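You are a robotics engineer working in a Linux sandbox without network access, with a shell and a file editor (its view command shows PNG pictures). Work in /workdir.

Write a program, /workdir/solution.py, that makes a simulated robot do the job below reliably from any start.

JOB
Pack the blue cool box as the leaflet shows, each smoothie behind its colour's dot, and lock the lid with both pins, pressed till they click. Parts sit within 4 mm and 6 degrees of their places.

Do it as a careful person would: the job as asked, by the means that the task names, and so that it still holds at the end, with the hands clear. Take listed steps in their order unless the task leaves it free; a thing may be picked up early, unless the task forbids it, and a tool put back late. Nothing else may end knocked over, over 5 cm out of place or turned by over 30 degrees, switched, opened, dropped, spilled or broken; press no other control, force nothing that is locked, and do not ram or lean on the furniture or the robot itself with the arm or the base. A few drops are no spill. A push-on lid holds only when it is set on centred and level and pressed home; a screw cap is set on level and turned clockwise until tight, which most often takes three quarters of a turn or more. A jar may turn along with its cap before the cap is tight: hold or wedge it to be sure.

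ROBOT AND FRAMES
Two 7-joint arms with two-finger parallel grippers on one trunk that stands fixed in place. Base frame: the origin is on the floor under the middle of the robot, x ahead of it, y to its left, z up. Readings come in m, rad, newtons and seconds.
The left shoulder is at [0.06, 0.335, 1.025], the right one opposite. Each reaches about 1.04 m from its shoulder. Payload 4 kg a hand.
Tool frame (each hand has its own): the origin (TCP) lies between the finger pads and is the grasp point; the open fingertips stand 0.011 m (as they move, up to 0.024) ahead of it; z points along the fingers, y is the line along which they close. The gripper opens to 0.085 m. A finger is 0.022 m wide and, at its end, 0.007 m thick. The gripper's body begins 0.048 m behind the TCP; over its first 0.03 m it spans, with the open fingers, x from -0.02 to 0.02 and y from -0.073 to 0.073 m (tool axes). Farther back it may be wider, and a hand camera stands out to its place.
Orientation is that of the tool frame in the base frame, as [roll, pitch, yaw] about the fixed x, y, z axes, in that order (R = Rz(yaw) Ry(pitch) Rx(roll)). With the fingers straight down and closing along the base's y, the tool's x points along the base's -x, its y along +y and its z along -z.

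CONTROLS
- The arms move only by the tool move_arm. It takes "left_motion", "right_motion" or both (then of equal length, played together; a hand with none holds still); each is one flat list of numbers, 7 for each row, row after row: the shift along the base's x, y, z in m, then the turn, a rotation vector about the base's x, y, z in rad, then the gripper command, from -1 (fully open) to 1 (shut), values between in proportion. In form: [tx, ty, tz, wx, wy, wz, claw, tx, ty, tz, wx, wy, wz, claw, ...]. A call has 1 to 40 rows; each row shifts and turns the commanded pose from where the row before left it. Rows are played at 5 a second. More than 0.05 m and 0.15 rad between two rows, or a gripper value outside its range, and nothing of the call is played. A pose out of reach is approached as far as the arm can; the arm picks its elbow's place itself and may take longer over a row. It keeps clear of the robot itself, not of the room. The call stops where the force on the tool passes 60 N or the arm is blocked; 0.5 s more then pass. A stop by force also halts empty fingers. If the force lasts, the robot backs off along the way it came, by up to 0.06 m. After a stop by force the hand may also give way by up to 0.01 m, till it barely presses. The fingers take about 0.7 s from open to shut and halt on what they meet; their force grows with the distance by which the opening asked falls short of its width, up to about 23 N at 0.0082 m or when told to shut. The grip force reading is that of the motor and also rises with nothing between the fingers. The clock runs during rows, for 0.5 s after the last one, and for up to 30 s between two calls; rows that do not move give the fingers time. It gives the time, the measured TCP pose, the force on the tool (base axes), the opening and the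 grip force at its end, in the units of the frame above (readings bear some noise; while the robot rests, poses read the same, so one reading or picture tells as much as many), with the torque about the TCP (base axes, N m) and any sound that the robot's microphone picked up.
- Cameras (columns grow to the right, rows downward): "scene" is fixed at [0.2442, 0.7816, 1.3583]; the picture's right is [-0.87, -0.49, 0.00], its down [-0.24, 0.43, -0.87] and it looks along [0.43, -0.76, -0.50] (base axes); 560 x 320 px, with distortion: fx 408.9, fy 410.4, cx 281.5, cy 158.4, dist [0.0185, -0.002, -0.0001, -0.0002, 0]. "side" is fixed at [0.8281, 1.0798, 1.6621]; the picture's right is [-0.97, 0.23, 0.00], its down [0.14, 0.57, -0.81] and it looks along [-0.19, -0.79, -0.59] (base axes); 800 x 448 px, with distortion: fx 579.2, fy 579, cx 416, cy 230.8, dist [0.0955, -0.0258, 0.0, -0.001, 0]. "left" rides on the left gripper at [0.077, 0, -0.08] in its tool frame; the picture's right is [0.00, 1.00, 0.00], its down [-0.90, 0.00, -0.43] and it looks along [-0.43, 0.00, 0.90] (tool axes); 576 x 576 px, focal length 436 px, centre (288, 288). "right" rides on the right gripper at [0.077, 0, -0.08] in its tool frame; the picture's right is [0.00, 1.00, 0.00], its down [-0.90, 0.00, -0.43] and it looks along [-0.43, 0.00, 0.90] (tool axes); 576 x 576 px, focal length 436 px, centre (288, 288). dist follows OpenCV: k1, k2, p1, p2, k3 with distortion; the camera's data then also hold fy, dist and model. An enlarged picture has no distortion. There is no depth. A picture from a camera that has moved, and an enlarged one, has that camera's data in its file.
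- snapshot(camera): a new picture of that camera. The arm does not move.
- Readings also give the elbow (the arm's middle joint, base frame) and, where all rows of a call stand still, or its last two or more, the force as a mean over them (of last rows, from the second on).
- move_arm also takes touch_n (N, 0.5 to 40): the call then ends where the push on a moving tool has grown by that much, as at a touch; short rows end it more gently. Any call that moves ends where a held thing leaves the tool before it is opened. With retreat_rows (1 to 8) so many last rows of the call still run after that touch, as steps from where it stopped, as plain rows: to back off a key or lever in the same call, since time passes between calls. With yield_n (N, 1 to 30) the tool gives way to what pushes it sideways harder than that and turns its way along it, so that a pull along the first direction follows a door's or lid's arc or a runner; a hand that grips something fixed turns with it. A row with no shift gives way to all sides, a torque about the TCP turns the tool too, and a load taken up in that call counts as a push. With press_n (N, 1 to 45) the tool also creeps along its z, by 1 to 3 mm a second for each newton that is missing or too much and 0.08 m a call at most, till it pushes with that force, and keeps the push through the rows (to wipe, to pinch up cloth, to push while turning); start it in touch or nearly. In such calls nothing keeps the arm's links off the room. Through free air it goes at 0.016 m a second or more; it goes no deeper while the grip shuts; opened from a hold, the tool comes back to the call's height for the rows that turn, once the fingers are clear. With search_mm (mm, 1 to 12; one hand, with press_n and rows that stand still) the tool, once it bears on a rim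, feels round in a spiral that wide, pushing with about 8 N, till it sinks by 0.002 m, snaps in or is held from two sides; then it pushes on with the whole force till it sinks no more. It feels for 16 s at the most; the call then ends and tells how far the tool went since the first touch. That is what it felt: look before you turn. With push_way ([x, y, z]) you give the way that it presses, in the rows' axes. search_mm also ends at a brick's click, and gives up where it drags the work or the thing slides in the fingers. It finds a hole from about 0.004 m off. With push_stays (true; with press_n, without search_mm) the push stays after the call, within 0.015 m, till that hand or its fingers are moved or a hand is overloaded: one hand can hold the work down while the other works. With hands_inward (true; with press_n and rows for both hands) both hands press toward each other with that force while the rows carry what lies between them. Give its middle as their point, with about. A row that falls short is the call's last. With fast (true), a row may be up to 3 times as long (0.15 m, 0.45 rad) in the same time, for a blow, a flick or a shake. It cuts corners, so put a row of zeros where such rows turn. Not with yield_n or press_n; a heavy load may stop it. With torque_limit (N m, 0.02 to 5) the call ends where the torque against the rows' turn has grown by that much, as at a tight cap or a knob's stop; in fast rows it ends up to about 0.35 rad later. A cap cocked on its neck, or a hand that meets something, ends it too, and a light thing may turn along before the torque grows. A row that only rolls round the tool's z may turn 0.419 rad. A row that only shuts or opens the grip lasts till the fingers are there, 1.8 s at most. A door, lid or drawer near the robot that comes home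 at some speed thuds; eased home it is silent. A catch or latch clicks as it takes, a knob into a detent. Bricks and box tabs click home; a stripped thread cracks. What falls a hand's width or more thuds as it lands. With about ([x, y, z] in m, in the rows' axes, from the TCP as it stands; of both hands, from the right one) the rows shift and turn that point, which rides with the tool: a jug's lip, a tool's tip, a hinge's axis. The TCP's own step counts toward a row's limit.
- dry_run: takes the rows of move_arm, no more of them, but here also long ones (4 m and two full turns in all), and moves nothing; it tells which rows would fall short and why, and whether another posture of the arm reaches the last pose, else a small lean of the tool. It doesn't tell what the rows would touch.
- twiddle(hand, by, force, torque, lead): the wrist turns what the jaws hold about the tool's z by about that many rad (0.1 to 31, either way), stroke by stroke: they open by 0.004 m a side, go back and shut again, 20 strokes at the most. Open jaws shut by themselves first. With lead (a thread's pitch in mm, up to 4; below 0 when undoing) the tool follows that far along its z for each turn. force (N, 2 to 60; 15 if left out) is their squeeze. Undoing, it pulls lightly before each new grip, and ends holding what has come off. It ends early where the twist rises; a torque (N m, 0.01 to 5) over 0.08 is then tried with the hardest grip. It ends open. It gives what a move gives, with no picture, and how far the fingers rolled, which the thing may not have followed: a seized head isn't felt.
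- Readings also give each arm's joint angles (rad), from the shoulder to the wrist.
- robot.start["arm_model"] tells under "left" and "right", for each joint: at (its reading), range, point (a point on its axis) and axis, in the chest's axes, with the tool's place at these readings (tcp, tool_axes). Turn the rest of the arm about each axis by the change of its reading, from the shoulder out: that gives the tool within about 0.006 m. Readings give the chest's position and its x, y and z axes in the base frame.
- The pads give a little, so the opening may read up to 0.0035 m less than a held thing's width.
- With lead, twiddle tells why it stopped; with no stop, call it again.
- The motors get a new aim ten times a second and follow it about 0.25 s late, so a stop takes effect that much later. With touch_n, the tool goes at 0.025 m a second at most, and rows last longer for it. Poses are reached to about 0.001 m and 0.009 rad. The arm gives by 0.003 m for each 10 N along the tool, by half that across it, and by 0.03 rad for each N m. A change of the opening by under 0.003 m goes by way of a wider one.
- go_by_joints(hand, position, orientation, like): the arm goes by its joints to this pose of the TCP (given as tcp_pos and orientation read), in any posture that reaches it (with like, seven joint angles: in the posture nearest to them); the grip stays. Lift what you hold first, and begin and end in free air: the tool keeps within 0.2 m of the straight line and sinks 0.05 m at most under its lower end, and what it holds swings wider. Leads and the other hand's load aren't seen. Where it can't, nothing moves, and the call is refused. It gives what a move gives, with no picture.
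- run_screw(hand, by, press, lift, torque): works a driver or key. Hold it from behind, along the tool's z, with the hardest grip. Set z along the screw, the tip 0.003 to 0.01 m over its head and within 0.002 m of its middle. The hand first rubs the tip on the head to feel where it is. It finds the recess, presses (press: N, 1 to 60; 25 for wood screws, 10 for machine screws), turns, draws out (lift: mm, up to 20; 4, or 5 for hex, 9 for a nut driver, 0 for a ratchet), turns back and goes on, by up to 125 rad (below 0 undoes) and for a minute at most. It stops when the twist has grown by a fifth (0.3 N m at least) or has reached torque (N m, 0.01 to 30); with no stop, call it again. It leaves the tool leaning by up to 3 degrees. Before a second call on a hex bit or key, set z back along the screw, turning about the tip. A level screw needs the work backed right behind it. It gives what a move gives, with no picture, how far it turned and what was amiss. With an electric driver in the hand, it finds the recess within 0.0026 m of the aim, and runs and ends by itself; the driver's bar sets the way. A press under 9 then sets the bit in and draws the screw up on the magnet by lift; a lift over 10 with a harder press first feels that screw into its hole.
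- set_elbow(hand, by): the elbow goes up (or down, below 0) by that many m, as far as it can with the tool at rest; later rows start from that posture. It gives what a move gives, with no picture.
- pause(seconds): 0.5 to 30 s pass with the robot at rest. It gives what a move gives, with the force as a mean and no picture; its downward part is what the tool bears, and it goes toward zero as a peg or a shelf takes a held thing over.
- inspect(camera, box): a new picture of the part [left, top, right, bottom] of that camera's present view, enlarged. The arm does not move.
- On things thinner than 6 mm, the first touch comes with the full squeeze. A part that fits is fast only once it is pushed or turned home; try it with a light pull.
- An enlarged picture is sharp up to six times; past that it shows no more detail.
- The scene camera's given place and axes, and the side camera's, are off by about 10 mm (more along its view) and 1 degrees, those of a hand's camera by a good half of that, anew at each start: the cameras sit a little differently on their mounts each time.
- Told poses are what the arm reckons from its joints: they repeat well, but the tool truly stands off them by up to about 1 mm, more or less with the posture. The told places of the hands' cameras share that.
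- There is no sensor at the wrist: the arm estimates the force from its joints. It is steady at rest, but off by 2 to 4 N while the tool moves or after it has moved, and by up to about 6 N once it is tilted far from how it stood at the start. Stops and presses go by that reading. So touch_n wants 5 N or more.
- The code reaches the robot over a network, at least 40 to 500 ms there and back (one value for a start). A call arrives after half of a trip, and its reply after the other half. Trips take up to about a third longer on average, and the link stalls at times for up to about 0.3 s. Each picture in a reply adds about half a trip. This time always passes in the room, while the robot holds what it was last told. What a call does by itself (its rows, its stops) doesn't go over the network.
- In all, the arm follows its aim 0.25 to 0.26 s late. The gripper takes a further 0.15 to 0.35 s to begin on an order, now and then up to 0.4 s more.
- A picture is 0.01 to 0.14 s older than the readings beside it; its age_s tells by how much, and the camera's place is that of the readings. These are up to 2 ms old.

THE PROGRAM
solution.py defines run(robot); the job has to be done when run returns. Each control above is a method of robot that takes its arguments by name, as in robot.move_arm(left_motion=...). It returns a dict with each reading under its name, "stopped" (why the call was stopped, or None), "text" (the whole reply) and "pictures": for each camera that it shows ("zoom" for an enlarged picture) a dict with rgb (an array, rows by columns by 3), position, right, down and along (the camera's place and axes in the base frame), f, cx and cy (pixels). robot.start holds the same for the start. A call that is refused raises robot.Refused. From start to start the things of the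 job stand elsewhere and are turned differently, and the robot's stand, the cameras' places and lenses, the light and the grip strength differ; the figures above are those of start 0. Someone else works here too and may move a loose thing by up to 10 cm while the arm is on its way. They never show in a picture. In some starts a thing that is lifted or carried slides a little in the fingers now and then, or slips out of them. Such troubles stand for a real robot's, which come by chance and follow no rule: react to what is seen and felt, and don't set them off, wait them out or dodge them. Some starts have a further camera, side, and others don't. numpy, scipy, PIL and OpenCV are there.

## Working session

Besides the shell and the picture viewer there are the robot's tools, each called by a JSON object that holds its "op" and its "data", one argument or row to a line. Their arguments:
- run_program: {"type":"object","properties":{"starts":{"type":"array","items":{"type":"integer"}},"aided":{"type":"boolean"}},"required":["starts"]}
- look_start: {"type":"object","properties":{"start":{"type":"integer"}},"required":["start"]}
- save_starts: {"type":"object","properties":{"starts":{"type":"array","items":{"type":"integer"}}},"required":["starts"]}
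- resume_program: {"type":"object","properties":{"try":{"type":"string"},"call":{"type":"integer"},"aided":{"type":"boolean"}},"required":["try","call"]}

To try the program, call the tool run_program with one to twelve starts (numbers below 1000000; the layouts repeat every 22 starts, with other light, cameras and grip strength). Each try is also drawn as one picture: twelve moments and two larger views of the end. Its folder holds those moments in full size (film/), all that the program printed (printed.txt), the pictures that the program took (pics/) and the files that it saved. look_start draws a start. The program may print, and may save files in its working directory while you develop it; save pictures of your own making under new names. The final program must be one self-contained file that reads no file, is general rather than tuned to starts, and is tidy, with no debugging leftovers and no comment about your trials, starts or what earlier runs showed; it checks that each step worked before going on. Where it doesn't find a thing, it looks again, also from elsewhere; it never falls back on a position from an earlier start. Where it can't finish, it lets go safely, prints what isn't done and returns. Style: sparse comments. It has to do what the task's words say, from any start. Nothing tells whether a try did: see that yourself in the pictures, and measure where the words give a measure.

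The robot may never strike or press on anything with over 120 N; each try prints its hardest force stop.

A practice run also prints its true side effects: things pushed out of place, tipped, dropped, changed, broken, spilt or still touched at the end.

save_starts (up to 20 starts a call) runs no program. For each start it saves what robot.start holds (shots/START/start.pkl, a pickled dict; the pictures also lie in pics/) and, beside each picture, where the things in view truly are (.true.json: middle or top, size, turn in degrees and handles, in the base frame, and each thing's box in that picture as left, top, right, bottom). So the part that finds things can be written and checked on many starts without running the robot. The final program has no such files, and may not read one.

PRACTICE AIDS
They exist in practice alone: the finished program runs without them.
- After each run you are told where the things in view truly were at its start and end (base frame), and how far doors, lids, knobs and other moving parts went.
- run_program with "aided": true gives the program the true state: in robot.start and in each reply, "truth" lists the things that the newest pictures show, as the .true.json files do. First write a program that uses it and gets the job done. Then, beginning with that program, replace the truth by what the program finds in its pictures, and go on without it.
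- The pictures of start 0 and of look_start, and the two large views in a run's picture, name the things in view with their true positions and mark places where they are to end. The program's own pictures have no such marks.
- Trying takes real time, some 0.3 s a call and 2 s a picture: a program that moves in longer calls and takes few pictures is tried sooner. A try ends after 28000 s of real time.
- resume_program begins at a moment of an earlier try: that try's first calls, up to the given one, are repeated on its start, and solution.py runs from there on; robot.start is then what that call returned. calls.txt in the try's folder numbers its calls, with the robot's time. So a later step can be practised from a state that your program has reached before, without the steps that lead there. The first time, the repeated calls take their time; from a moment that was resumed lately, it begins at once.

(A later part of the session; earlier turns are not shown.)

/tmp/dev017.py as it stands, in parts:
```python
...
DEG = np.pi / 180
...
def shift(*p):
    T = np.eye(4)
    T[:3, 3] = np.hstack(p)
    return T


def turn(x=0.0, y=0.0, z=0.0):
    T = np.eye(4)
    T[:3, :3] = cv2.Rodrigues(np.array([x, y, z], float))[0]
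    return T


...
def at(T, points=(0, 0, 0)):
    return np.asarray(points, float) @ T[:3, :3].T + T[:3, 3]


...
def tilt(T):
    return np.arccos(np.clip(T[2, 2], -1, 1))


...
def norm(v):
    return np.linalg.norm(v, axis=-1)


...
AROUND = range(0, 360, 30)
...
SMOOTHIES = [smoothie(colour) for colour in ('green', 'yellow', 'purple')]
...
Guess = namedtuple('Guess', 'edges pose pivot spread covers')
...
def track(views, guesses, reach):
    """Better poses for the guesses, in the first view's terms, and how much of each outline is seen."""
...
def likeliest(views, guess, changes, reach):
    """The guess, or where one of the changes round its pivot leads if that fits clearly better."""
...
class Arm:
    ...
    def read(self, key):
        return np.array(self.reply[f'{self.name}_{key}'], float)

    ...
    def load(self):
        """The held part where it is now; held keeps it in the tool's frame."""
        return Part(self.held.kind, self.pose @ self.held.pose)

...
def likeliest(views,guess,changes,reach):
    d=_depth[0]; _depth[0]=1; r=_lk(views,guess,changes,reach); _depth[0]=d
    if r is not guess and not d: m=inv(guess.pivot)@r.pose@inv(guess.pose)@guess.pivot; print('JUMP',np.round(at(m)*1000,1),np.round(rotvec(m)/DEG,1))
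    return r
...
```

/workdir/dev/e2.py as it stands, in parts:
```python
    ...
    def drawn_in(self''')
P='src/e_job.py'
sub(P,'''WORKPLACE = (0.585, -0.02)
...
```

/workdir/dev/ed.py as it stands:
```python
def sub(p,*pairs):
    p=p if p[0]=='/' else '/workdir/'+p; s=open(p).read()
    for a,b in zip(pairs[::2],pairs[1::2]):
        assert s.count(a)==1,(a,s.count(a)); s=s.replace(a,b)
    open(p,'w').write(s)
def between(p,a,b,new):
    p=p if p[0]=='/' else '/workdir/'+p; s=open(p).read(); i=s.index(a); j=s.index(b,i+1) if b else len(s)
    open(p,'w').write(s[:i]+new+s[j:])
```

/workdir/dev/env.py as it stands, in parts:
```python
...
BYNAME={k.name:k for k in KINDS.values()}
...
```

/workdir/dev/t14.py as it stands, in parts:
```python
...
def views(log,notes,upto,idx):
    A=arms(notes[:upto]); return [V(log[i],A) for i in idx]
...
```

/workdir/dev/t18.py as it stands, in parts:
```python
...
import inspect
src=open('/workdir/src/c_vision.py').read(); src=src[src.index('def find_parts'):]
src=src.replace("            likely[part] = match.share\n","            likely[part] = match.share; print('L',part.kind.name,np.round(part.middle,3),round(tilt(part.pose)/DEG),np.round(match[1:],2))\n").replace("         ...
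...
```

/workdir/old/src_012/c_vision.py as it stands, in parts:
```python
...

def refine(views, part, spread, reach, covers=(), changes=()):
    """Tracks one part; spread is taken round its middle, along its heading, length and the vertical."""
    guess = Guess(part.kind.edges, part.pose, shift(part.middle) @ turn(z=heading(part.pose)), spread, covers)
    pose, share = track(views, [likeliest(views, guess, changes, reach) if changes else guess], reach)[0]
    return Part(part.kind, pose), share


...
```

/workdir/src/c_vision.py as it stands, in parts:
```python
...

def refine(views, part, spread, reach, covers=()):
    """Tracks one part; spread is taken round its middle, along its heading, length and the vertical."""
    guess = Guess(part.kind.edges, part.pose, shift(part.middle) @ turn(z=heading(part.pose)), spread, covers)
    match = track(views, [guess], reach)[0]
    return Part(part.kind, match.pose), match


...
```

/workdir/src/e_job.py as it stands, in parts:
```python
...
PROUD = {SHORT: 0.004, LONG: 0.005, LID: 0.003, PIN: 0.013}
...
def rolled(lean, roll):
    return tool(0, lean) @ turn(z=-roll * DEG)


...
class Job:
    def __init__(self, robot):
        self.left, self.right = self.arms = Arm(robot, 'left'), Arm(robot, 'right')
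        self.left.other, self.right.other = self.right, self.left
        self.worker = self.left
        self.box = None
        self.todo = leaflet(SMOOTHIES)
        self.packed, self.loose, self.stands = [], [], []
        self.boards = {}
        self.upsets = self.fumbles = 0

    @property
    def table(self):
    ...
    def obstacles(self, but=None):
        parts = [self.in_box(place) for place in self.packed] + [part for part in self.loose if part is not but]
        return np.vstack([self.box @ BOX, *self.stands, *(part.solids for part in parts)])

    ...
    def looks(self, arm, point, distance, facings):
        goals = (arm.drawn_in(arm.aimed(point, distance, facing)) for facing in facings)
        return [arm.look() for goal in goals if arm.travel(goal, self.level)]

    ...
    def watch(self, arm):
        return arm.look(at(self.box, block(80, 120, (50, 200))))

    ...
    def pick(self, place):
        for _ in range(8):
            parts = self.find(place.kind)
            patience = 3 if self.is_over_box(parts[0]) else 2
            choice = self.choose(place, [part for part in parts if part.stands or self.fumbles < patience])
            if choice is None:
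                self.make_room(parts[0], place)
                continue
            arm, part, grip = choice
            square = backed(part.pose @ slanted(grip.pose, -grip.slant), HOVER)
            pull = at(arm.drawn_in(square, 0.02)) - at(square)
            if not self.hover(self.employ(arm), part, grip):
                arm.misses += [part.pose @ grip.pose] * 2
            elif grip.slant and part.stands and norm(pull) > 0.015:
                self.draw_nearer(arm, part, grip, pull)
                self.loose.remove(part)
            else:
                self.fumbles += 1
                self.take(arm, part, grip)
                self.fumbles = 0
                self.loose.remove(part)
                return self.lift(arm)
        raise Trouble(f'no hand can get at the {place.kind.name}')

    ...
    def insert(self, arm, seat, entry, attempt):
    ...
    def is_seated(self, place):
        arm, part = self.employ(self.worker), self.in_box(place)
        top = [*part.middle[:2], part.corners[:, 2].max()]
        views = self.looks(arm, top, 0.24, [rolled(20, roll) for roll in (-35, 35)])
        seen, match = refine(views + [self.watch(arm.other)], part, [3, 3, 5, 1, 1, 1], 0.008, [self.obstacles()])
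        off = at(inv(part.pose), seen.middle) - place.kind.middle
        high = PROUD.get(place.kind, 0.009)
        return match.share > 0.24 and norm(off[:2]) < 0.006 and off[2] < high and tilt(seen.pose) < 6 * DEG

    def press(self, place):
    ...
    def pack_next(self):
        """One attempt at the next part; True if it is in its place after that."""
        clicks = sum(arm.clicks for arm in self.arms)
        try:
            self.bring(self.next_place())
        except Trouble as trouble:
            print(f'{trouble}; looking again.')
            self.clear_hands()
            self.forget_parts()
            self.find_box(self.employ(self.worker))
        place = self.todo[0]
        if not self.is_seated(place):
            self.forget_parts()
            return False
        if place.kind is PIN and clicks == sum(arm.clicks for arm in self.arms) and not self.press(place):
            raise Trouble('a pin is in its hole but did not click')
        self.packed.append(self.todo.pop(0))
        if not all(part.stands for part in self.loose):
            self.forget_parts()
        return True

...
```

```bash
cd /workdir/dev && cat t14.py; cat > t24.py <<'EOF'
from t14 import *
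for run in sys.argv[1:]:
    log,notes=load(run); t=time.time(); n_=0
    for j,n in enumerate(notes):
        if n[0]=='track' and n[1]=='is_seated':
            _,_,idx,gs,reach,res=n; name,*g=gs[0]; kind=BYNAME[name]; guess=Guess(kind.edges,*g); vs=views(log,notes,j,idx)
            beside=[shift(at(turn(z=way*DEG),[0.008,0,0])) for way in range(0,360,45)]
            g2=likeliest(vs,guess,beside,0.008); n_+=1
            if g2 is not guess:
                pose,share,_=track(vs,[g2],.008)[0]
                print(run,idx,name,'old',round(res[0][1],2),'new',round(share,2),np.round((at(inv(guess.pose)@pose,kind.middle)-kind.middle)*1000,1),flush=True)
    print(run,n_,round((time.time()-t)/max(n_,1),1),flush=True)
EOF
export OMP_NUM_THREADS=1; (timeout 550 python3 t24.py 018_start3 015_start{28,29,30,31,32,33} 014_start{22,23,24} > /tmp/a.txt 2>&1 &) ; timeout 550 python3 t24.py 015_start{34,35,36,37,38,39} 014_start{25,26,27,12} > /tmp/b.txt 2>&1; sleep 10; cut -c1-200 /tmp/a.txt /tmp/b.txt
```

```text
from env import *
def truth_for(log,idx): return [t for i in idx for t in (log[i]['truth'] or [])]
def views(log,notes,upto,idx):
    A=arms(notes[:upto]); return [V(log[i],A) for i in idx]
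if __name__=='__main__':
  ims=[]
  for run in sys.argv[1:]:
    run,_,only=run.partition(':')
    log,notes=load(run)
    for j,n in enumerate(notes):
        if n[0]!='find' or only and n[2][0]!=int(only): continue
        _,kinds,idx,centre,known,fallen,old=n
        vs=views(log,notes,j,idx); t=time.time()
        r=find_parts([BYNAME[k] for k in kinds],vs,centre,known,fallen)
        print(run,idx,fallen,f'{time.time()-t:.1f}s')
        for p in r: print('  ',p.kind.name,np.round(p.middle,3),err(p,truth_for(log,idx)))
        if only and r or only and fallen: ims+=[overlay(v,[(p.pose,p.kind.edges) for p in r],covers=[known]) for v in vs]
  if ims: mont(ims,3)
018_start3 [46, 47, 48] long divider old 0.45 new 0.5 [-1.2 -4.3  4.9]
018_start3 [106, 107, 108] purple smoothie old 0.32 new 0.51 [ 5.7 -9.4 -0.2]
018_start3 [139, 140, 141] lid old 0.13 new 0.24 [-10.3  -8.  -10.1]
018_start3 21 0.5
015_start28 14 0.4
015_start29 [78, 79, 80] purple smoothie old 0.51 new 0.6 [ 3.1 -0.2 -0.8]
015_start29 14 0.4
015_start30 [84, 85, 86] purple smoothie old 0.53 new 0.6 [ 0.5  1.  -0.5]
015_start30 [89, 90, 91] lid old 0.11 new 0.28 [ -7.6  -7.6 -10.9]
015_start30 15 0.4
015_start31 [78, 79, 80] purple smoothie old 0.5 new 0.58 [ 0.5 -0.5 -0.7]
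015_start31 14 0.4
015_start32 [33, 34, 35] long divider old 0.45 new 0.52 [-0.4 -3.9  2.3]
015_start32 [54, 55, 56] green smoothie old 0.56 new 0.56 [ 1.   2.3 -0.2]
015_start32 14 0.3
015_start33 [27, 28, 29] short divider old 0.56 new 0.62 [ 0.5 -0.9  0.5]
015_start33 14 0.3
014_start22 [87, 88, 89] green smoothie old 0.56 new 0.62 [-0.6  0.7  0.1]
014_start22 [111, 112, 113] purple smoothie old 0.47 new 0.59 [ 2.3  1.8 -2.2]
014_start22 [141, 142, 143] lid old 0.2 new 0.28 [-10.   -7.8  -9. ]
014_start22 18 0.4
014_start23 [56, 57, 58] long divider old 0.49 new 0.52 [-0.3 -1.   3.6]
014_start23 [193, 194, 195] lid old 0.1 new 0.28 [-9.  -9.5 -9.8]
014_start23 23 0.5
014_start24 23 0.4
015_start34 [35, 36, 37] long divider old 0.51 new 0.56 [-1.9 -0.5  1.3]
015_start34 [56, 57, 58] green smoothie old 0.51 new 0.63 [-1.4  0.6 -0.1]
015_start34 14 0.4
015_start35 14 0.4
015_start36 14 0.4
015_start37 14 0.4
015_start38 15 0.4
015_start39 16 0.4
014_start25 [313, 314, 315] lid old 0.13 new 0.07 [ -3.8   6.3 -11.7]
014_start25 28 0.4
014_start26 5 0.5
014_start27 [77, 78, 79] long divider old 0.53 new 0.68 [-0.9 14.4 -1.1]
014_start27 19 0.4
014_start12 18 0.5
```

```bash
cd /workdir && python3 - <<'EOF'
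import sys; sys.path.insert(0,'dev')
from ed import *
sub('src/c_vision.py','''def refine(views, part, spread, reach, covers=()):
''','''def refine(views, part, spread, reach, covers=(), changes=()):
''','''    match = track(views, [guess], reach)[0]
    return Part''','''    match = track(views, [likeliest(views, guess, changes, reach) if changes else guess], reach)[0]
    return Part''')
sub('src/e_job.py','''        views = self.looks(arm, top, 0.24, [rolled(20, roll) for roll in (-35, 35)])
        seen, match = refine(views + [self.watch(arm.other)], part, [3, 3, 5, 1, 1, 1], 0.008, [self.obstacles()])
        off = at(inv(part.pose), seen.middle) - place.kind.middle
        high = PROUD.get(place.kind, 0.009)
        return match.share > 0.24 and norm(off[:2]) < 0.006 and off[2] < high and tilt(seen.pose) < 6 * DEG
''','''        views = self.looks(arm, top, 0.24, [rolled(20, roll) for roll in (-35, 35)]) + [self.watch(arm.other)]
        has_play = place.kind in SMOOTHIES
        beside = [shift(at(turn(z=way * DEG), [0.008, 0, 0])) for way in AROUND if has_play]
        seen, match = refine(views, part, [3, 3, 5, 1, 1, 1], 0.008, [self.obstacles()], beside)
        off = at(inv(part.pose), seen.middle) - place.kind.middle
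        wide, high = 0.004 if has_play else 0.006, PROUD.get(place.kind, 0.009)
        return match.share > 0.24 and norm(off[:2]) < wide and off[2] < high and tilt(seen.pose) < 6 * DEG
''','''        self.upsets = self.fumbles = 0
''','''        self.upsets = self.fumbles = self.shoves = 0
''','''        self.fumbles = 0
        in_lane''','''        self.fumbles = 0
        self.shoves += 1
        in_lane''','''            if choice is None:
                self.make_room''','''            if choice is None and self.shoves >= 6:
                break
            if choice is None:
                self.make_room''','''        self.packed.append(self.todo.pop(0))
''','''        self.packed.append(self.todo.pop(0))
        self.shoves = 0
''')
EOF
cat > dev/t25.py <<'EOF'
import glob,re,numpy as np
v=[]
for f in sorted(glob.glob('/workdir/runs/01[3-8]_*/printed.txt')):
    for l in open(f):
        m=re.match(r' TRACK is_seated .*share ([\d.]+) moved \[([^]]*)\] \[([^]]*)\] [a-z]+ smoothie',l)
        if m and float(m[1])>.3: v.append(np.hypot(*list(map(float,m[2].split()))[:2]))
print(np.sort(v)[-12:].round(1),len(v))
EOF
python3 dev/t25.py; cat src/*.py > /tmp/s.py; python3 -m pyflakes /tmp/s.py; awk 'length>120' /tmp/s.py; wc -l /tmp/s.py
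```

```text
[2.5 2.5 2.6 2.6 2.7 3.8 4.6 6.6 7.6 7.7 8.1 9.3] 198
1485 /tmp/s.py
python3.13: No module named pyflakes
```

```bash
cd /workdir && python3 - <<'EOF'
import glob,re,numpy as np
for f in sorted(glob.glob('/workdir/runs/01[3-8]_*/printed.txt')):
    L=open(f).read().split('\n')
    for i,l in enumerate(L):
        m=re.match(r' TRACK is_seated .*share ([\d.]+) moved \[([^]]*)\] \[([^]]*)\] [a-z]+ smoothie',l)
        if m and float(m[1])>.3 and np.hypot(*list(map(float,m[2].split()))[:2])>3.5:
            rel=[x for x in L[max(0,i-40):i] if 'RELEASE' in x or 'line_up/measure' in x and 'smoothie' in x]
            print(f[14:26],l[17:190],L[i+1][-5:]); [print('      ',x[:190]) for x in rel[-2:]]
EOF
```

```text
016_start18/ [298, 299, 300] share 0.53 moved [-3.6 -2.8 -0.6] [ 0.1  0.3 -0. ] green smoothie [0.554 0.034 0.803] tilt 0.3 yaw -1.7 | err [-0.1  0.1 -1.1] true tilt 0 yaw -79.0  True
        TRACK line_up/measure [296, 297] share 0.61 moved [-0.7  0.5  0.4] [-0.1 -1.1 -0. ] green smoothie [0.557 0.036 0.927] tilt 0.9 yaw -1.4 | err [ 0.7 -0.2  0.7] true tilt 1 yaw -80.0
        RELEASE [-2.7 -3.4  1.6]
016_start18/ [310, 311, 312] share 0.56 moved [-7.3 -3.5 -0.6] [-0.   0.5  0.1] green smoothie [0.604 0.032 0.804] tilt 0.5 yaw -1.7 | err [-0.5  0.  -0.5] true tilt 0 yaw -46.0 False
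        TRACK line_up/measure [308, 309] share 0.43 moved [-0.1  0.2 -0.3] [ 0.1 -4.2  0. ] green smoothie [0.608 0.034 0.928] tilt 4.1 yaw 28.4 | err [ 1.3 -0.4  1.9] true tilt 5 yaw -50.0
        RELEASE [-3.5  1.1  3.2]
016_start18/ [321, 322, 323] share 0.59 moved [-7.4 -5.6  0.1] [0.2 0.6 0.1] green smoothie [0.603 0.032 0.803] tilt 0.6 yaw -1.8 | err [ 0.2  0.5 -0.7] true tilt 0 yaw -46.0 False
016_start18/ [332, 333, 334] share 0.69 moved [-6.3 -4.5 -1.2] [0.4 0.6 0. ] green smoothie [0.604 0.032 0.802] tilt 0.7 yaw -1.6 | err [-0.   0.7 -1.8] true tilt 0 yaw -47.0 False
016_start18/ [354, 355, 356] share 0.71 moved [-6.3 -4.2 -0.9] [0.6 0.9 0. ] green smoothie [0.604 0.032 0.803] tilt 1.1 yaw -1.6 | err [-0.2  0.9 -1.3] true tilt 0 yaw -47.0 False
016_start18/ [398, 399, 400] share 0.39 moved [-6.2  2.4 -4.2] [0.2 0.3 0. ] green smoothie [0.605 0.039 0.799] tilt 0.3 yaw -1.6 | err [ 6.8  7.8 -5.2] true tilt 0 yaw -30.0 False
018_start3/p [106, 107, 108] share 0.32 moved [ 1.5 -3.5  3.1] [ 0. -0.  0.] purple smoothie [ 0.562 -0.077  0.806] tilt 0.0 yaw -0.2 | err [-3.6  6.9  1.6] true tilt 0 yaw -97.0  True
        TRACK line_up/measure [99, 100] share 0.55 moved [ 1.2  0.2 -1.7] [-0.1 -1.4  0. ] yellow smoothie [ 0.615 -0.021  0.929] tilt 1.4 yaw -0.0 | err [ 0.4 -0.8  1.1] true tilt 0 yaw -93.0
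        RELEASE [0.5 0.8 1.8]
```

```bash
cd /workdir && cat src/*.py > solution.py && cp -r src old/src_019 && python3 - <<'EOF'
import ast,builtins
s=open('/workdir/solution.py').read(); t=ast.parse(s)
defs={n.name for n in ast.walk(t) if isinstance(n,(ast.FunctionDef,ast.ClassDef))}
stores={n.id for n in ast.walk(t) if isinstance(n,ast.Name) and isinstance(n.ctx,ast.Store)}
args={n.arg for n in ast.walk(t) if isinstance(n,ast.arg)}
imps={(a.asname or a.name) for n in ast.walk(t) if isinstance(n,(ast.Import,ast.ImportFrom)) for a in n.names}
loads={n.id for n in ast.walk(t) if isinstance(n,ast.Name) and isinstance(n.ctx,ast.Load)}
attrs={n.attr for n in ast.walk(t) if isinstance(n,ast.Attribute) and isinstance(n.ctx,ast.Load)}
print('undefined',loads-defs-stores-args-imps-set(dir(builtins)))
print('unused',(defs|stores|imps|args)-loads-attrs)
print('attrs never read',{n.attr for n in ast.walk(t) if isinstance(n,ast.Attribute) and isinstance(n.ctx,ast.Store)}-attrs)
EOF
grep -n -i -E 'truth|open\(|pickle' solution.py
```

```text
undefined {'trouble'}
unused {'_', '__init__', 'run'}
attrs never read set()
```

{"op": "run_program", "data": {
  "starts": [40,41,42,43,44,45,46,47,48,49,1050,2051]
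}}

```text
start 40: the program ran to its end; ended at 845 s after 526 calls; force stops 0; side effects: none; picture: runs/019_start40/film.png
truly, at the start (base frame, m): blue cool box middle [0.785, -0.015, 0.801], turned -65.0 degrees; short divider middle [0.605, 0.371, 0.785], turned -88.0 degrees; short divider middle [0.61, 0.235, 0.785], turned -88.0 degrees; long divider middle [0.562, 0.302, 0.785], turned -88.0 degrees; ice pack middle [0.656, 0.373, 0.799], turned 2.0 degrees; ice pack middle [0.66, 0.237, 0.799], turned 2.0 degrees; green smoothie bottle middle [0.57, -0.27, 0.799], turned -81.0 degrees; green smoothie bottle middle [0.654, -0.257, 0.799], turned -81.0 degrees; yellow smoothie bottle middle [0.583, -0.354, 0.799], turned -81.0 degrees; yellow smoothie bottle middle [0.667, -0.341, 0.799], turned -81.0 degrees; purple smoothie bottle middle [0.597, -0.438, 0.799], turned -81.0 degrees; purple smoothie bottle middle [0.681, -0.425, 0.799], turned -81.0 degrees; cool box lid middle [0.79, 0.31, 0.772], turned -88.0 degrees; locking pin middle [0.757, -0.269, 0.766], turned -81.0 degrees; locking pin middle [0.768, -0.338, 0.766], turned -81.0 degrees; yellow packing board middle [0.708, 0.307, 0.751], turned -88.0 degrees
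truly, at the end (base frame, m): blue cool box middle [0.586, -0.019, 0.801], turned -90.0 degrees; short divider middle [0.586, 0.008, 0.79], turned 180.0 degrees; short divider middle [0.586, -0.044, 0.79], turned 0.0 degrees; long divider middle [0.586, -0.018, 0.79], turned -90.0 degrees; ice pack middle [0.586, 0.075, 0.804], turned -90.0 degrees; ice pack middle [0.586, -0.113, 0.804], turned -90.0 degrees; green smoothie bottle middle [0.559, 0.034, 0.804], turned -81.0 degrees; green smoothie bottle middle [0.613, 0.036, 0.804], turned -51.0 degrees; yellow smoothie bottle middle [0.56, -0.016, 0.804], turned -81.0 degrees; yellow smoothie bottle middle [0.611, -0.018, 0.804], turned -81.0 degrees; purple smoothie bottle middle [0.56, -0.07, 0.804], turned -139.0 degrees; purple smoothie bottle middle [0.615, -0.07, 0.804], turned -79.0 degrees; cool box lid middle [0.586, -0.018, 0.881], turned -90.0 degrees; locking pin middle [0.512, -0.018, 0.867], turned -80.0 degrees; locking pin middle [0.66, -0.019, 0.867], turned -82.0 degrees
the purple smoothie slipped out of the right hand; looking again.
the fingers met something at the purple smoothie; looking again.
The cool box is packed and both pins have clicked.

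start 41: the program ran to its end; ended at 755 s after 464 calls; force stops 0; side effects: none; picture: runs/019_start41/film.png
truly, at the start (base frame, m): blue cool box middle [0.761, -0.016, 0.801], turned -92.0 degrees; short divider middle [0.593, 0.354, 0.785], turned -83.0 degrees; short divider middle [0.609, 0.219, 0.785], turned -83.0 degrees; long divider middle [0.556, 0.281, 0.785], turned -83.0 degrees; ice pack middle [0.643, 0.36, 0.799], turned 7.0 degrees; ice pack middle [0.66, 0.225, 0.799], turned 7.0 degrees; green smoothie bottle middle [0.571, -0.236, 0.799], turned -88.0 degrees; green smoothie bottle middle [0.656, -0.234, 0.799], turned -88.0 degrees; yellow smoothie bottle middle [0.573, -0.321, 0.799], turned -88.0 degrees; yellow smoothie bottle middle [0.658, -0.319, 0.799], turned -88.0 degrees; purple smoothie bottle middle [0.575, -0.406, 0.799], turned -88.0 degrees; purple smoothie bottle middle [0.66, -0.404, 0.799], turned -88.0 degrees; cool box lid middle [0.782, 0.308, 0.772], turned -83.0 degrees; locking pin middle [0.756, -0.259, 0.766], turned -88.0 degrees; locking pin middle [0.758, -0.329, 0.766], turned -88.0 degrees; cream packing board middle [0.688, -0.321, 0.751], turned -88.0 degrees
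truly, at the end (base frame, m): blue cool box middle [0.588, -0.018, 0.801], turned -90.0 degrees; short divider middle [0.588, 0.008, 0.79], turned 0.0 degrees; short divider middle [0.588, -0.044, 0.79], turned 1.0 degrees; long divider middle [0.589, -0.018, 0.79], turned -89.0 degrees; ice pack middle [0.587, 0.075, 0.804], turned -90.0 degrees; ice pack middle [0.589, -0.112, 0.804], turned -90.0 degrees; green smoothie bottle middle [0.562, 0.035, 0.804], turned -89.0 degrees; green smoothie bottle middle [0.615, 0.037, 0.804], turned -59.0 degrees; yellow smoothie bottle middle [0.562, -0.019, 0.804], turned -89.0 degrees; yellow smoothie bottle middle [0.616, -0.018, 0.804], turned -89.0 degrees; purple smoothie bottle middle [0.563, -0.071, 0.804], turned -88.0 degrees; purple smoothie bottle middle [0.615, -0.07, 0.804], turned -89.0 degrees; cool box lid middle [0.588, -0.018, 0.881], turned -89.0 degrees; locking pin middle [0.514, -0.019, 0.867], turned -88.0 degrees; locking pin middle [0.662, -0.017, 0.867], turned -88.0 degrees
The cool box is packed and both pins have clicked.

start 42: the program ran to its end; ended at 878 s after 538 calls; force stops 0; side effects: none; picture: runs/019_start42/film.png
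truly, at the start (base frame, m): blue cool box middle [0.765, -0.044, 0.801], turned -86.0 degrees; short divider middle [0.614, 0.36, 0.785], turned -94.0 degrees; short divider middle [0.604, 0.225, 0.785], turned -94.0 degrees; long divider middle [0.564, 0.296, 0.785], turned -94.0 degrees; ice pack middle [0.665, 0.357, 0.799], turned -4.0 degrees; ice pack middle [0.655, 0.221, 0.799], turned -4.0 degrees; green smoothie bottle middle [0.587, -0.243, 0.799], turned -89.0 degrees; green smoothie bottle middle [0.672, -0.241, 0.799], turned -89.0 degrees; yellow smoothie bottle middle [0.589, -0.328, 0.799], turned -89.0 degrees; yellow smoothie bottle middle [0.674, -0.326, 0.799], turned -89.0 degrees; purple smoothie bottle middle [0.591, -0.413, 0.799], turned -89.0 degrees; purple smoothie bottle middle [0.676, -0.411, 0.799], turned -89.0 degrees; cool box lid middle [0.792, 0.279, 0.772], turned -94.0 degrees; locking pin middle [0.773, -0.266, 0.766], turned -89.0 degrees; locking pin middle [0.774, -0.336, 0.766], turned -89.0 degrees
truly, at the end (base frame, m): blue cool box middle [0.587, -0.019, 0.801], turned -90.0 degrees; short divider middle [0.588, 0.007, 0.79], turned -180.0 degrees; short divider middle [0.588, -0.045, 0.79], turned 0.0 degrees; long divider middle [0.587, -0.019, 0.79], turned 90.0 degrees; ice pack middle [0.588, 0.075, 0.804], turned -90.0 degrees; ice pack middle [0.588, -0.112, 0.804], turned -90.0 degrees; green smoothie bottle middle [0.562, 0.035, 0.804], turned -89.0 degrees; green smoothie bottle middle [0.614, 0.034, 0.804], turned -59.0 degrees; yellow smoothie bottle middle [0.561, -0.018, 0.804], turned -89.0 degrees; yellow smoothie bottle middle [0.612, -0.018, 0.804], turned -78.0 degrees; purple smoothie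 bottle middle [0.562, -0.071, 0.804], turned -88.0 degrees; purple smoothie bottle middle [0.613, -0.072, 0.804], turned -89.0 degrees; cool box lid middle [0.587, -0.019, 0.881], turned 90.0 degrees; locking pin middle [0.513, -0.019, 0.867], turned -88.0 degrees; locking pin middle [0.661, -0.018, 0.867], turned -89.0 degrees
the yellow smoothie slipped out of the right hand; looking again.
the lid slipped out of the left hand; looking again.
The cool box is packed and both pins have clicked.

start 43: the program ran to its end; ended at 731 s after 453 calls; force stops 0; side effects: none; picture: runs/019_start43/film.png
truly, at the start (base frame, m): blue cool box middle [0.784, -0.008, 0.801], turned -104.0 degrees; short divider middle [0.603, 0.355, 0.785], turned -87.0 degrees; short divider middle [0.611, 0.22, 0.785], turned -87.0 degrees; long divider middle [0.562, 0.285, 0.785], turned -87.0 degrees; ice pack middle [0.654, 0.358, 0.799], turned 3.0 degrees; ice pack middle [0.662, 0.223, 0.799], turned 3.0 degrees; green smoothie bottle middle [0.589, -0.261, 0.799], turned -83.0 degrees; green smoothie bottle middle [0.673, -0.251, 0.799], turned -83.0 degrees; yellow smoothie bottle middle [0.599, -0.346, 0.799], turned -83.0 degrees; yellow smoothie bottle middle [0.683, -0.336, 0.799], turned -83.0 degrees; purple smoothie bottle middle [0.609, -0.43, 0.799], turned -83.0 degrees; purple smoothie bottle middle [0.694, -0.42, 0.799], turned -83.0 degrees; cool box lid middle [0.789, 0.299, 0.772], turned -87.0 degrees; locking pin middle [0.776, -0.267, 0.766], turned -83.0 degrees; locking pin middle [0.784, -0.337, 0.766], turned -83.0 degrees; cream packing board middle [0.714, -0.335, 0.751], turned -83.0 degrees
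truly, at the end (base frame, m): blue cool box middle [0.589, -0.019, 0.801], turned -90.0 degrees; short divider middle [0.589, 0.006, 0.79], turned 0.0 degrees; short divider middle [0.589, -0.046, 0.79], turned 0.0 degrees; long divider middle [0.589, -0.02, 0.79], turned -90.0 degrees; ice pack middle [0.588, 0.073, 0.804], turned -90.0 degrees; ice pack middle [0.589, -0.113, 0.804], turned -90.0 degrees; green smoothie bottle middle [0.563, 0.034, 0.804], turned -83.0 degrees; green smoothie bottle middle [0.615, 0.035, 0.804], turned -54.0 degrees; yellow smoothie bottle middle [0.561, -0.018, 0.804], turned -83.0 degrees; yellow smoothie bottle middle [0.616, -0.019, 0.804], turned -82.0 degrees; purple smoothie bottle middle [0.564, -0.072, 0.804], turned -83.0 degrees; purple smoothie bottle middle [0.616, -0.072, 0.804], turned -83.0 degrees; cool box lid middle [0.588, -0.02, 0.881], turned -90.0 degrees; locking pin middle [0.515, -0.019, 0.867], turned -83.0 degrees; locking pin middle [0.662, -0.019, 0.867], turned -84.0 degrees
The cool box is packed and both pins have clicked.

start 44: the program ran to its end; ended at 797 s after 493 calls; force stops 0; side effects: none; picture: runs/019_start44/film.png
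truly, at the start (base frame, m): blue cool box middle [0.812, -0.005, 0.801], turned -96.0 degrees; short divider middle [0.589, 0.356, 0.785], turned -89.0 degrees; short divider middle [0.592, 0.22, 0.785], turned -89.0 degrees; long divider middle [0.546, 0.287, 0.785], turned -89.0 degrees; ice pack middle [0.64, 0.357, 0.799], turned 1.0 degrees; ice pack middle [0.643, 0.221, 0.799], turned 1.0 degrees; green smoothie bottle middle [0.583, -0.222, 0.799], turned -94.0 degrees; green smoothie bottle middle [0.668, -0.228, 0.799], turned -94.0 degrees; yellow smoothie bottle middle [0.577, -0.307, 0.799], turned -94.0 degrees; yellow smoothie bottle middle [0.662, -0.313, 0.799], turned -94.0 degrees; purple smoothie bottle middle [0.572, -0.392, 0.799], turned -94.0 degrees; purple smoothie bottle middle [0.656, -0.398, 0.799], turned -94.0 degrees; cool box lid middle [0.774, 0.292, 0.772], turned -89.0 degrees; locking pin middle [0.766, -0.263, 0.766], turned -94.0 degrees; locking pin middle [0.761, -0.333, 0.766], turned -94.0 degrees; yellow packing board middle [0.692, 0.29, 0.751], turned -89.0 degrees
truly, at the end (base frame, m): blue cool box middle [0.588, -0.017, 0.801], turned -89.0 degrees; short divider middle [0.588, 0.009, 0.79], turned -179.0 degrees; short divider middle [0.588, -0.043, 0.79], turned 1.0 degrees; long divider middle [0.588, -0.017, 0.79], turned -89.0 degrees; ice pack middle [0.588, 0.076, 0.804], turned -89.0 degrees; ice pack middle [0.589, -0.112, 0.804], turned -89.0 degrees; green smoothie bottle middle [0.561, 0.036, 0.804], turned -94.0 degrees; green smoothie bottle middle [0.614, 0.036, 0.804], turned -65.0 degrees; yellow smoothie bottle middle [0.562, -0.017, 0.804], turned -95.0 degrees; yellow smoothie bottle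 middle [0.616, -0.017, 0.804], turned -94.0 degrees; purple smoothie bottle middle [0.563, -0.072, 0.804], turned -95.0 degrees; purple smoothie bottle middle [0.617, -0.07, 0.804], turned -94.0 degrees; cool box lid middle [0.588, -0.018, 0.881], turned -89.0 degrees; locking pin middle [0.514, -0.018, 0.867], turned -94.0 degrees; locking pin middle [0.661, -0.016, 0.868], turned -111.0 degrees
the box is not where it was; looking again.
The cool box is packed and both pins have clicked.

start 45: the program ran to its end; ended at 1000 s after 576 calls; force stops 0; side effects: none; picture: runs/019_start45/film.png
truly, at the start (base frame, m): blue cool box middle [0.818, -0.033, 0.801], turned -93.0 degrees; short divider middle [0.598, 0.343, 0.785], turned -94.0 degrees; short divider middle [0.589, 0.207, 0.785], turned -94.0 degrees; long divider middle [0.548, 0.278, 0.785], turned -94.0 degrees; ice pack middle [0.649, 0.34, 0.799], turned -4.0 degrees; ice pack middle [0.639, 0.204, 0.799], turned -4.0 degrees; green smoothie bottle middle [0.573, -0.25, 0.799], turned -84.0 degrees; green smoothie bottle middle [0.657, -0.241, 0.799], turned -84.0 degrees; yellow smoothie bottle middle [0.582, -0.334, 0.799], turned -84.0 degrees; yellow smoothie bottle middle [0.666, -0.325, 0.799], turned -84.0 degrees; purple smoothie bottle middle [0.591, -0.419, 0.799], turned -84.0 degrees; purple smoothie bottle middle [0.675, -0.41, 0.799], turned -84.0 degrees; cool box lid middle [0.776, 0.263, 0.772], turned -94.0 degrees; locking pin middle [0.76, -0.258, 0.766], turned -84.0 degrees; locking pin middle [0.767, -0.328, 0.766], turned -84.0 degrees; yellow packing board middle [0.694, 0.268, 0.751], turned -94.0 degrees
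truly, at the end (base frame, m): blue cool box middle [0.588, -0.019, 0.801], turned -90.0 degrees; short divider middle [0.587, 0.007, 0.79], turned 0.0 degrees; short divider middle [0.588, -0.045, 0.79], turned 0.0 degrees; long divider middle [0.587, -0.019, 0.79], turned -90.0 degrees; ice pack middle [0.588, 0.074, 0.804], turned -90.0 degrees; ice pack middle [0.589, -0.112, 0.804], turned -90.0 degrees; green smoothie bottle middle [0.562, 0.035, 0.804], turned -84.0 degrees; green smoothie bottle middle [0.614, 0.036, 0.804], turned -53.0 degrees; yellow smoothie bottle middle [0.561, -0.019, 0.804], turned -84.0 degrees; yellow smoothie bottle middle [0.615, -0.018, 0.804], turned -83.0 degrees; purple smoothie bottle middle [0.562, -0.072, 0.804], turned -84.0 degrees; purple smoothie bottle middle [0.616, -0.072, 0.804], turned -84.0 degrees; cool box lid middle [0.587, -0.019, 0.881], turned -90.0 degrees; locking pin middle [0.514, -0.019, 0.867], turned -83.0 degrees; locking pin middle [0.661, -0.018, 0.867], turned -83.0 degrees
the short divider slipped out of the left hand; looking again.
the short divider slipped out of the left hand; looking again.
The cool box is packed and both pins have clicked.

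start 46: the program ran to its end; ended at 1650 s after 832 calls; force stops 0; side effects: none; picture: runs/019_start46/film.png
truly, at the start (base frame, m): blue cool box middle [0.808, -0.023, 0.801], turned -89.0 degrees; short divider middle [0.592, 0.34, 0.785], turned -95.0 degrees; short divider middle [0.582, 0.204, 0.785], turned -95.0 degrees; long divider middle [0.542, 0.276, 0.785], turned -95.0 degrees; ice pack middle [0.643, 0.336, 0.799], turned -5.0 degrees; ice pack middle [0.632, 0.2, 0.799], turned -5.0 degrees; green smoothie bottle middle [0.579, -0.252, 0.799], turned -84.0 degrees; green smoothie bottle middle [0.664, -0.243, 0.799], turned -84.0 degrees; yellow smoothie bottle middle [0.589, -0.337, 0.799], turned -84.0 degrees; yellow smoothie bottle middle [0.673, -0.327, 0.799], turned -84.0 degrees; purple smoothie bottle middle [0.598, -0.421, 0.799], turned -84.0 degrees; purple smoothie bottle middle [0.683, -0.412, 0.799], turned -84.0 degrees; cool box lid middle [0.769, 0.258, 0.772], turned -95.0 degrees; locking pin middle [0.766, -0.259, 0.766], turned -84.0 degrees; locking pin middle [0.774, -0.329, 0.766], turned -84.0 degrees
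truly, at the end (base frame, m): blue cool box middle [0.546, -0.051, 0.814], turned -91.0 degrees; short divider middle [0.536, -0.025, 0.811], turned 179.0 degrees; short divider middle [0.536, -0.077, 0.811], turned -3.0 degrees; long divider middle [0.669, 0.032, 0.741], turned 90.0 degrees; ice pack middle [0.643, 0.336, 0.799], turned -5.0 degrees; ice pack middle [0.632, 0.2, 0.799], turned -5.0 degrees; green smoothie bottle middle [0.579, -0.252, 0.799], turned -84.0 degrees; green smoothie bottle middle [0.664, -0.243, 0.799], turned -84.0 degrees; yellow smoothie bottle middle [0.589, -0.337, 0.799], turned -84.0 degrees; yellow smoothie bottle middle [0.673, -0.327, 0.799], turned -84.0 degrees; purple smoothie bottle middle [0.598, -0.421, 0.799], turned -84.0 degrees; purple smoothie bottle middle [0.683, -0.412, 0.799], turned -84.0 degrees; cool box lid middle [0.769, 0.258, 0.772], turned -95.0 degrees; locking pin middle [0.766, -0.259, 0.766], turned -84.0 degrees; locking pin middle [0.774, -0.329, 0.766], turned -84.0 degrees; yellow packing board middle [0.688, 0.264, 0.751], turned -95.0 degrees
the box is not where it was; looking again.
the box is not where it was; looking again.
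the box is not where it was; looking again.
the box is not where it was; looking again.
the box is not where it was; looking again.
the box is not where it was; looking again.
the box is not where it was; looking again.
the box is not where it was; looking again.
Stopped: the long divider could not be put in its place. Not done: long divider, ice pack, ice pack, green smoothie, green smoothie, yellow smoothie, yellow smoothie, purple smoothie, purple smoothie, lid, pin, pin.

start 47: the program ran to its end; ended at 725 s after 455 calls; force stops 0; side effects: none; picture: runs/019_start47/film.png
truly, at the start (base frame, m): blue cool box middle [0.784, 0.002, 0.801], turned -95.0 degrees; short divider middle [0.608, 0.361, 0.785], turned -91.0 degrees; short divider middle [0.605, 0.225, 0.785], turned -91.0 degrees; long divider middle [0.561, 0.294, 0.785], turned -91.0 degrees; ice pack middle [0.659, 0.359, 0.799], turned -1.0 degrees; ice pack middle [0.655, 0.223, 0.799], turned -1.0 degrees; green smoothie bottle middle [0.588, -0.224, 0.799], turned -93.0 degrees; green smoothie bottle middle [0.673, -0.228, 0.799], turned -93.0 degrees; yellow smoothie bottle middle [0.584, -0.309, 0.799], turned -93.0 degrees; yellow smoothie bottle middle [0.669, -0.313, 0.799], turned -93.0 degrees; purple smoothie bottle middle [0.58, -0.394, 0.799], turned -93.0 degrees; purple smoothie bottle middle [0.665, -0.398, 0.799], turned -93.0 degrees; cool box lid middle [0.789, 0.288, 0.772], turned -91.0 degrees; locking pin middle [0.772, -0.261, 0.766], turned -93.0 degrees; locking pin middle [0.768, -0.33, 0.766], turned -93.0 degrees
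truly, at the end (base frame, m): blue cool box middle [0.586, -0.018, 0.801], turned -90.0 degrees; short divider middle [0.586, 0.008, 0.79], turned -180.0 degrees; short divider middle [0.586, -0.044, 0.79], turned 0.0 degrees; long divider middle [0.586, -0.018, 0.791], turned -89.0 degrees; ice pack middle [0.585, 0.076, 0.804], turned -90.0 degrees; ice pack middle [0.586, -0.112, 0.804], turned -89.0 degrees; green smoothie bottle middle [0.558, 0.036, 0.804], turned -93.0 degrees; green smoothie bottle middle [0.613, 0.037, 0.804], turned -62.0 degrees; yellow smoothie bottle middle [0.558, -0.018, 0.804], turned -93.0 degrees; yellow smoothie bottle middle [0.613, -0.016, 0.804], turned -92.0 degrees; purple smoothie bottle middle [0.561, -0.07, 0.804], turned -92.0 degrees; purple smoothie bottle middle [0.613, -0.07, 0.804], turned -92.0 degrees; cool box lid middle [0.585, -0.017, 0.881], turned -90.0 degrees; locking pin middle [0.512, -0.018, 0.867], turned -93.0 degrees; locking pin middle [0.659, -0.017, 0.867], turned -93.0 degrees
The cool box is packed and both pins have clicked.

start 48: the program ran to its end; ended at 1037 s after 631 calls; force stops 0; side effects: none; picture: runs/019_start48/film.png
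truly, at the start (base frame, m): blue cool box middle [0.79, -0.024, 0.801], turned -89.0 degrees; short divider middle [0.585, 0.326, 0.785], turned -92.0 degrees; short divider middle [0.581, 0.19, 0.785], turned -92.0 degrees; long divider middle [0.538, 0.26, 0.785], turned -92.0 degrees; ice pack middle [0.636, 0.325, 0.799], turned -2.0 degrees; ice pack middle [0.631, 0.189, 0.799], turned -2.0 degrees; green smoothie bottle middle [0.595, -0.241, 0.799], turned -88.0 degrees; green smoothie bottle middle [0.679, -0.238, 0.799], turned -88.0 degrees; yellow smoothie bottle middle [0.598, -0.326, 0.799], turned -88.0 degrees; yellow smoothie bottle middle [0.683, -0.323, 0.799], turned -88.0 degrees; purple smoothie bottle middle [0.601, -0.411, 0.799], turned -88.0 degrees; purple smoothie bottle middle [0.686, -0.408, 0.799], turned -88.0 degrees; cool box lid middle [0.765, 0.252, 0.772], turned -92.0 degrees; locking pin middle [0.781, -0.262, 0.766], turned -88.0 degrees; locking pin middle [0.783, -0.332, 0.766], turned -88.0 degrees; yellow packing board middle [0.684, 0.255, 0.751], turned -92.0 degrees
truly, at the end (base frame, m): blue cool box middle [0.587, -0.017, 0.801], turned -90.0 degrees; short divider middle [0.586, 0.008, 0.79], turned -180.0 degrees; short divider middle [0.587, -0.044, 0.79], turned 0.0 degrees; long divider middle [0.586, -0.018, 0.79], turned -90.0 degrees; ice pack middle [0.587, 0.076, 0.804], turned -90.0 degrees; ice pack middle [0.588, -0.111, 0.804], turned -90.0 degrees; green smoothie bottle middle [0.562, 0.036, 0.804], turned -88.0 degrees; green smoothie bottle middle [0.613, 0.036, 0.804], turned -53.0 degrees; yellow smoothie bottle middle [0.562, -0.018, 0.804], turned 18.0 degrees; yellow smoothie bottle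 middle [0.615, -0.016, 0.804], turned 179.0 degrees; purple smoothie bottle middle [0.561, -0.07, 0.804], turned -88.0 degrees; purple smoothie bottle middle [0.614, -0.07, 0.804], turned -80.0 degrees; cool box lid middle [0.587, -0.018, 0.881], turned -90.0 degrees; locking pin middle [0.513, -0.017, 0.867], turned -88.0 degrees; locking pin middle [0.661, -0.017, 0.867], turned -87.0 degrees
the yellow smoothie slipped out of the right hand; looking again.
the yellow smoothie slipped out of the right hand; looking again.
the purple smoothie slipped out of the right hand; looking again.
The cool box is packed and both pins have clicked.

start 49: the program ran to its end; ended at 805 s after 457 calls; force stops 0; side effects: none; picture: runs/019_start49/film.png
truly, at the start (base frame, m): blue cool box middle [0.822, -0.034, 0.801], turned -90.0 degrees; short divider middle [0.614, 0.347, 0.785], turned -97.0 degrees; short divider middle [0.596, 0.212, 0.785], turned -97.0 degrees; long divider middle [0.561, 0.285, 0.785], turned -97.0 degrees; ice pack middle [0.664, 0.34, 0.799], turned -7.0 degrees; ice pack middle [0.647, 0.205, 0.799], turned -7.0 degrees; green smoothie bottle middle [0.571, -0.273, 0.799], turned -80.0 degrees; green smoothie bottle middle [0.655, -0.258, 0.799], turned -80.0 degrees; yellow smoothie bottle middle [0.586, -0.357, 0.799], turned -80.0 degrees; yellow smoothie bottle middle [0.67, -0.342, 0.799], turned -80.0 degrees; purple smoothie bottle middle [0.601, -0.44, 0.799], turned -80.0 degrees; purple smoothie bottle middle [0.685, -0.425, 0.799], turned -80.0 degrees; cool box lid middle [0.787, 0.256, 0.772], turned -97.0 degrees; locking pin middle [0.758, -0.268, 0.766], turned -80.0 degrees; locking pin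 middle [0.771, -0.337, 0.766], turned -80.0 degrees; cream packing board middle [0.7, -0.339, 0.751], turned -80.0 degrees
truly, at the end (base frame, m): blue cool box middle [0.591, -0.022, 0.801], turned -90.0 degrees; short divider middle [0.591, 0.004, 0.79], turned -180.0 degrees; short divider middle [0.591, -0.048, 0.79], turned 0.0 degrees; long divider middle [0.59, -0.023, 0.79], turned 90.0 degrees; ice pack middle [0.59, 0.072, 0.804], turned -90.0 degrees; ice pack middle [0.591, -0.115, 0.804], turned -90.0 degrees; green smoothie bottle middle [0.564, 0.032, 0.804], turned -79.0 degrees; green smoothie bottle middle [0.618, 0.032, 0.804], turned -50.0 degrees; yellow smoothie bottle middle [0.565, -0.021, 0.804], turned -80.0 degrees; yellow smoothie bottle middle [0.62, -0.02, 0.804], turned -79.0 degrees; purple smoothie bottle middle [0.565, -0.073, 0.804], turned -79.0 degrees; purple smoothie bottle middle [0.618, -0.074, 0.804], turned -80.0 degrees; cool box lid middle [0.59, -0.022, 0.881], turned 90.0 degrees; locking pin middle [0.517, -0.022, 0.867], turned -79.0 degrees; locking pin middle [0.665, -0.022, 0.867], turned -80.0 degrees
The cool box is packed and both pins have clicked.

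start 1050: the program ran to its end; ended at 814 s after 456 calls; force stops 0; side effects: none; picture: runs/019_start1050/film.png
truly, at the start (base frame, m): blue cool box middle [0.786, -0.045, 0.801], turned -87.0 degrees; short divider middle [0.604, 0.329, 0.785], turned -93.0 degrees; short divider middle [0.598, 0.193, 0.785], turned -93.0 degrees; long divider middle [0.556, 0.263, 0.785], turned -93.0 degrees; ice pack middle [0.655, 0.327, 0.799], turned -3.0 degrees; ice pack middle [0.649, 0.191, 0.799], turned -3.0 degrees; green smoothie bottle middle [0.594, -0.245, 0.799], turned -88.0 degrees; green smoothie bottle middle [0.679, -0.243, 0.799], turned -88.0 degrees; yellow smoothie bottle middle [0.597, -0.33, 0.799], turned -88.0 degrees; yellow smoothie bottle middle [0.682, -0.328, 0.799], turned -88.0 degrees; purple smoothie bottle middle [0.599, -0.415, 0.799], turned -88.0 degrees; purple smoothie bottle middle [0.684, -0.413, 0.799], turned -88.0 degrees; cool box lid middle [0.784, 0.253, 0.772], turned -93.0 degrees; locking pin middle [0.78, -0.268, 0.766], turned -88.0 degrees; locking pin middle [0.782, -0.338, 0.766], turned -88.0 degrees; yellow packing board middle [0.702, 0.256, 0.751], turned -93.0 degrees
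truly, at the end (base frame, m): blue cool box middle [0.587, -0.018, 0.801], turned -90.0 degrees; short divider middle [0.586, 0.008, 0.79], turned -180.0 degrees; short divider middle [0.587, -0.044, 0.79], turned 0.0 degrees; long divider middle [0.587, -0.018, 0.79], turned -89.0 degrees; ice pack middle [0.587, 0.076, 0.804], turned -89.0 degrees; ice pack middle [0.588, -0.112, 0.804], turned -90.0 degrees; green smoothie bottle middle [0.561, 0.036, 0.804], turned -88.0 degrees; yellow smoothie bottle middle [0.56, -0.017, 0.804], turned -88.0 degrees; yellow smoothie bottle middle [0.613, -0.018, 0.804], turned -88.0 degrees; purple smoothie bottle middle [0.561, -0.071, 0.804], turned -89.0 degrees; purple smoothie bottle middle [0.614, -0.068, 0.804], turned -87.0 degrees; cool box lid middle [0.586, -0.018, 0.881], turned -90.0 degrees; locking pin middle [0.513, -0.018, 0.867], turned -89.0 degrees; locking pin middle [0.66, -0.017, 0.867], turned -89.0 degrees
The cool box is packed and both pins have clicked.

start 2051: the program ran to its end; ended at 771 s after 287 calls; force stops 0; side effects: none; picture: runs/019_start2051/film.png
truly, at the start (base frame, m): blue cool box middle [0.822, -0.034, 0.801], turned -90.0 degrees; short divider middle [0.614, 0.347, 0.785], turned -97.0 degrees; short divider middle [0.596, 0.212, 0.785], turned -97.0 degrees; long divider middle [0.561, 0.285, 0.785], turned -97.0 degrees; ice pack middle [0.664, 0.34, 0.799], turned -7.0 degrees; ice pack middle [0.647, 0.205, 0.799], turned -7.0 degrees; green smoothie bottle middle [0.571, -0.273, 0.799], turned -80.0 degrees; green smoothie bottle middle [0.655, -0.258, 0.799], turned -80.0 degrees; yellow smoothie bottle middle [0.586, -0.357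, 0.799], turned -80.0 degrees; yellow smoothie bottle middle [0.67, -0.342, 0.799], turned -80.0 degrees; purple smoothie bottle middle [0.601, -0.44, 0.799], turned -80.0 degrees; purple smoothie bottle middle [0.685, -0.425, 0.799], turned -80.0 degrees; cool box lid middle [0.787, 0.256, 0.772], turned -97.0 degrees; locking pin middle [0.758, -0.268, 0.766], turned -80.0 degrees; locking pin middle [0.771, -0.337, 0.766], turned -80.0 degrees; cream packing board middle [0.7, -0.339, 0.751], turned -80.0 degrees
truly, at the end (base frame, m): blue cool box middle [0.591, -0.02, 0.801], turned -90.0 degrees; short divider middle [0.614, 0.347, 0.785], turned -97.0 degrees; short divider middle [0.593, 0.021, 0.754], turned -82.0 degrees; long divider middle [0.561, 0.285, 0.785], turned -97.0 degrees; ice pack middle [0.664, 0.34, 0.799], turned -7.0 degrees; ice pack middle [0.647, 0.205, 0.799], turned -7.0 degrees; green smoothie bottle middle [0.571, -0.273, 0.799], turned -80.0 degrees; green smoothie bottle middle [0.655, -0.258, 0.799], turned -80.0 degrees; yellow smoothie bottle middle [0.586, -0.357, 0.799], turned -80.0 degrees; yellow smoothie bottle middle [0.67, -0.342, 0.799], turned -80.0 degrees; purple smoothie bottle middle [0.601, -0.44, 0.799], turned -80.0 degrees; purple smoothie bottle middle [0.685, -0.425, 0.799], turned -80.0 degrees; cool box lid middle [0.787, 0.256, 0.772], turned -97.0 degrees; locking pin middle [0.758, -0.268, 0.766], turned -80.0 degrees; locking pin middle [0.771, -0.337, 0.766], turned -80.0 degrees; yellow packing board middle [0.705, 0.266, 0.751], turned -97.0 degrees
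the short divider slipped out of the left hand; looking again.
no hand can get at the short divider; looking again.
no hand can get at the short divider; looking again.
no hand can get at the short divider; looking again.
no hand can get at the short divider; looking again.
no hand can get at the short divider; looking again.
no hand can get at the short divider; looking again.
no hand can get at the short divider; looking again.
Stopped: the short divider could not be put in its place. Not done: short divider, short divider, long divider, ice pack, ice pack, green smoothie, green smoothie, yellow smoothie, yellow smoothie, purple smoothie, purple smoothie, lid, pin, pin.
```

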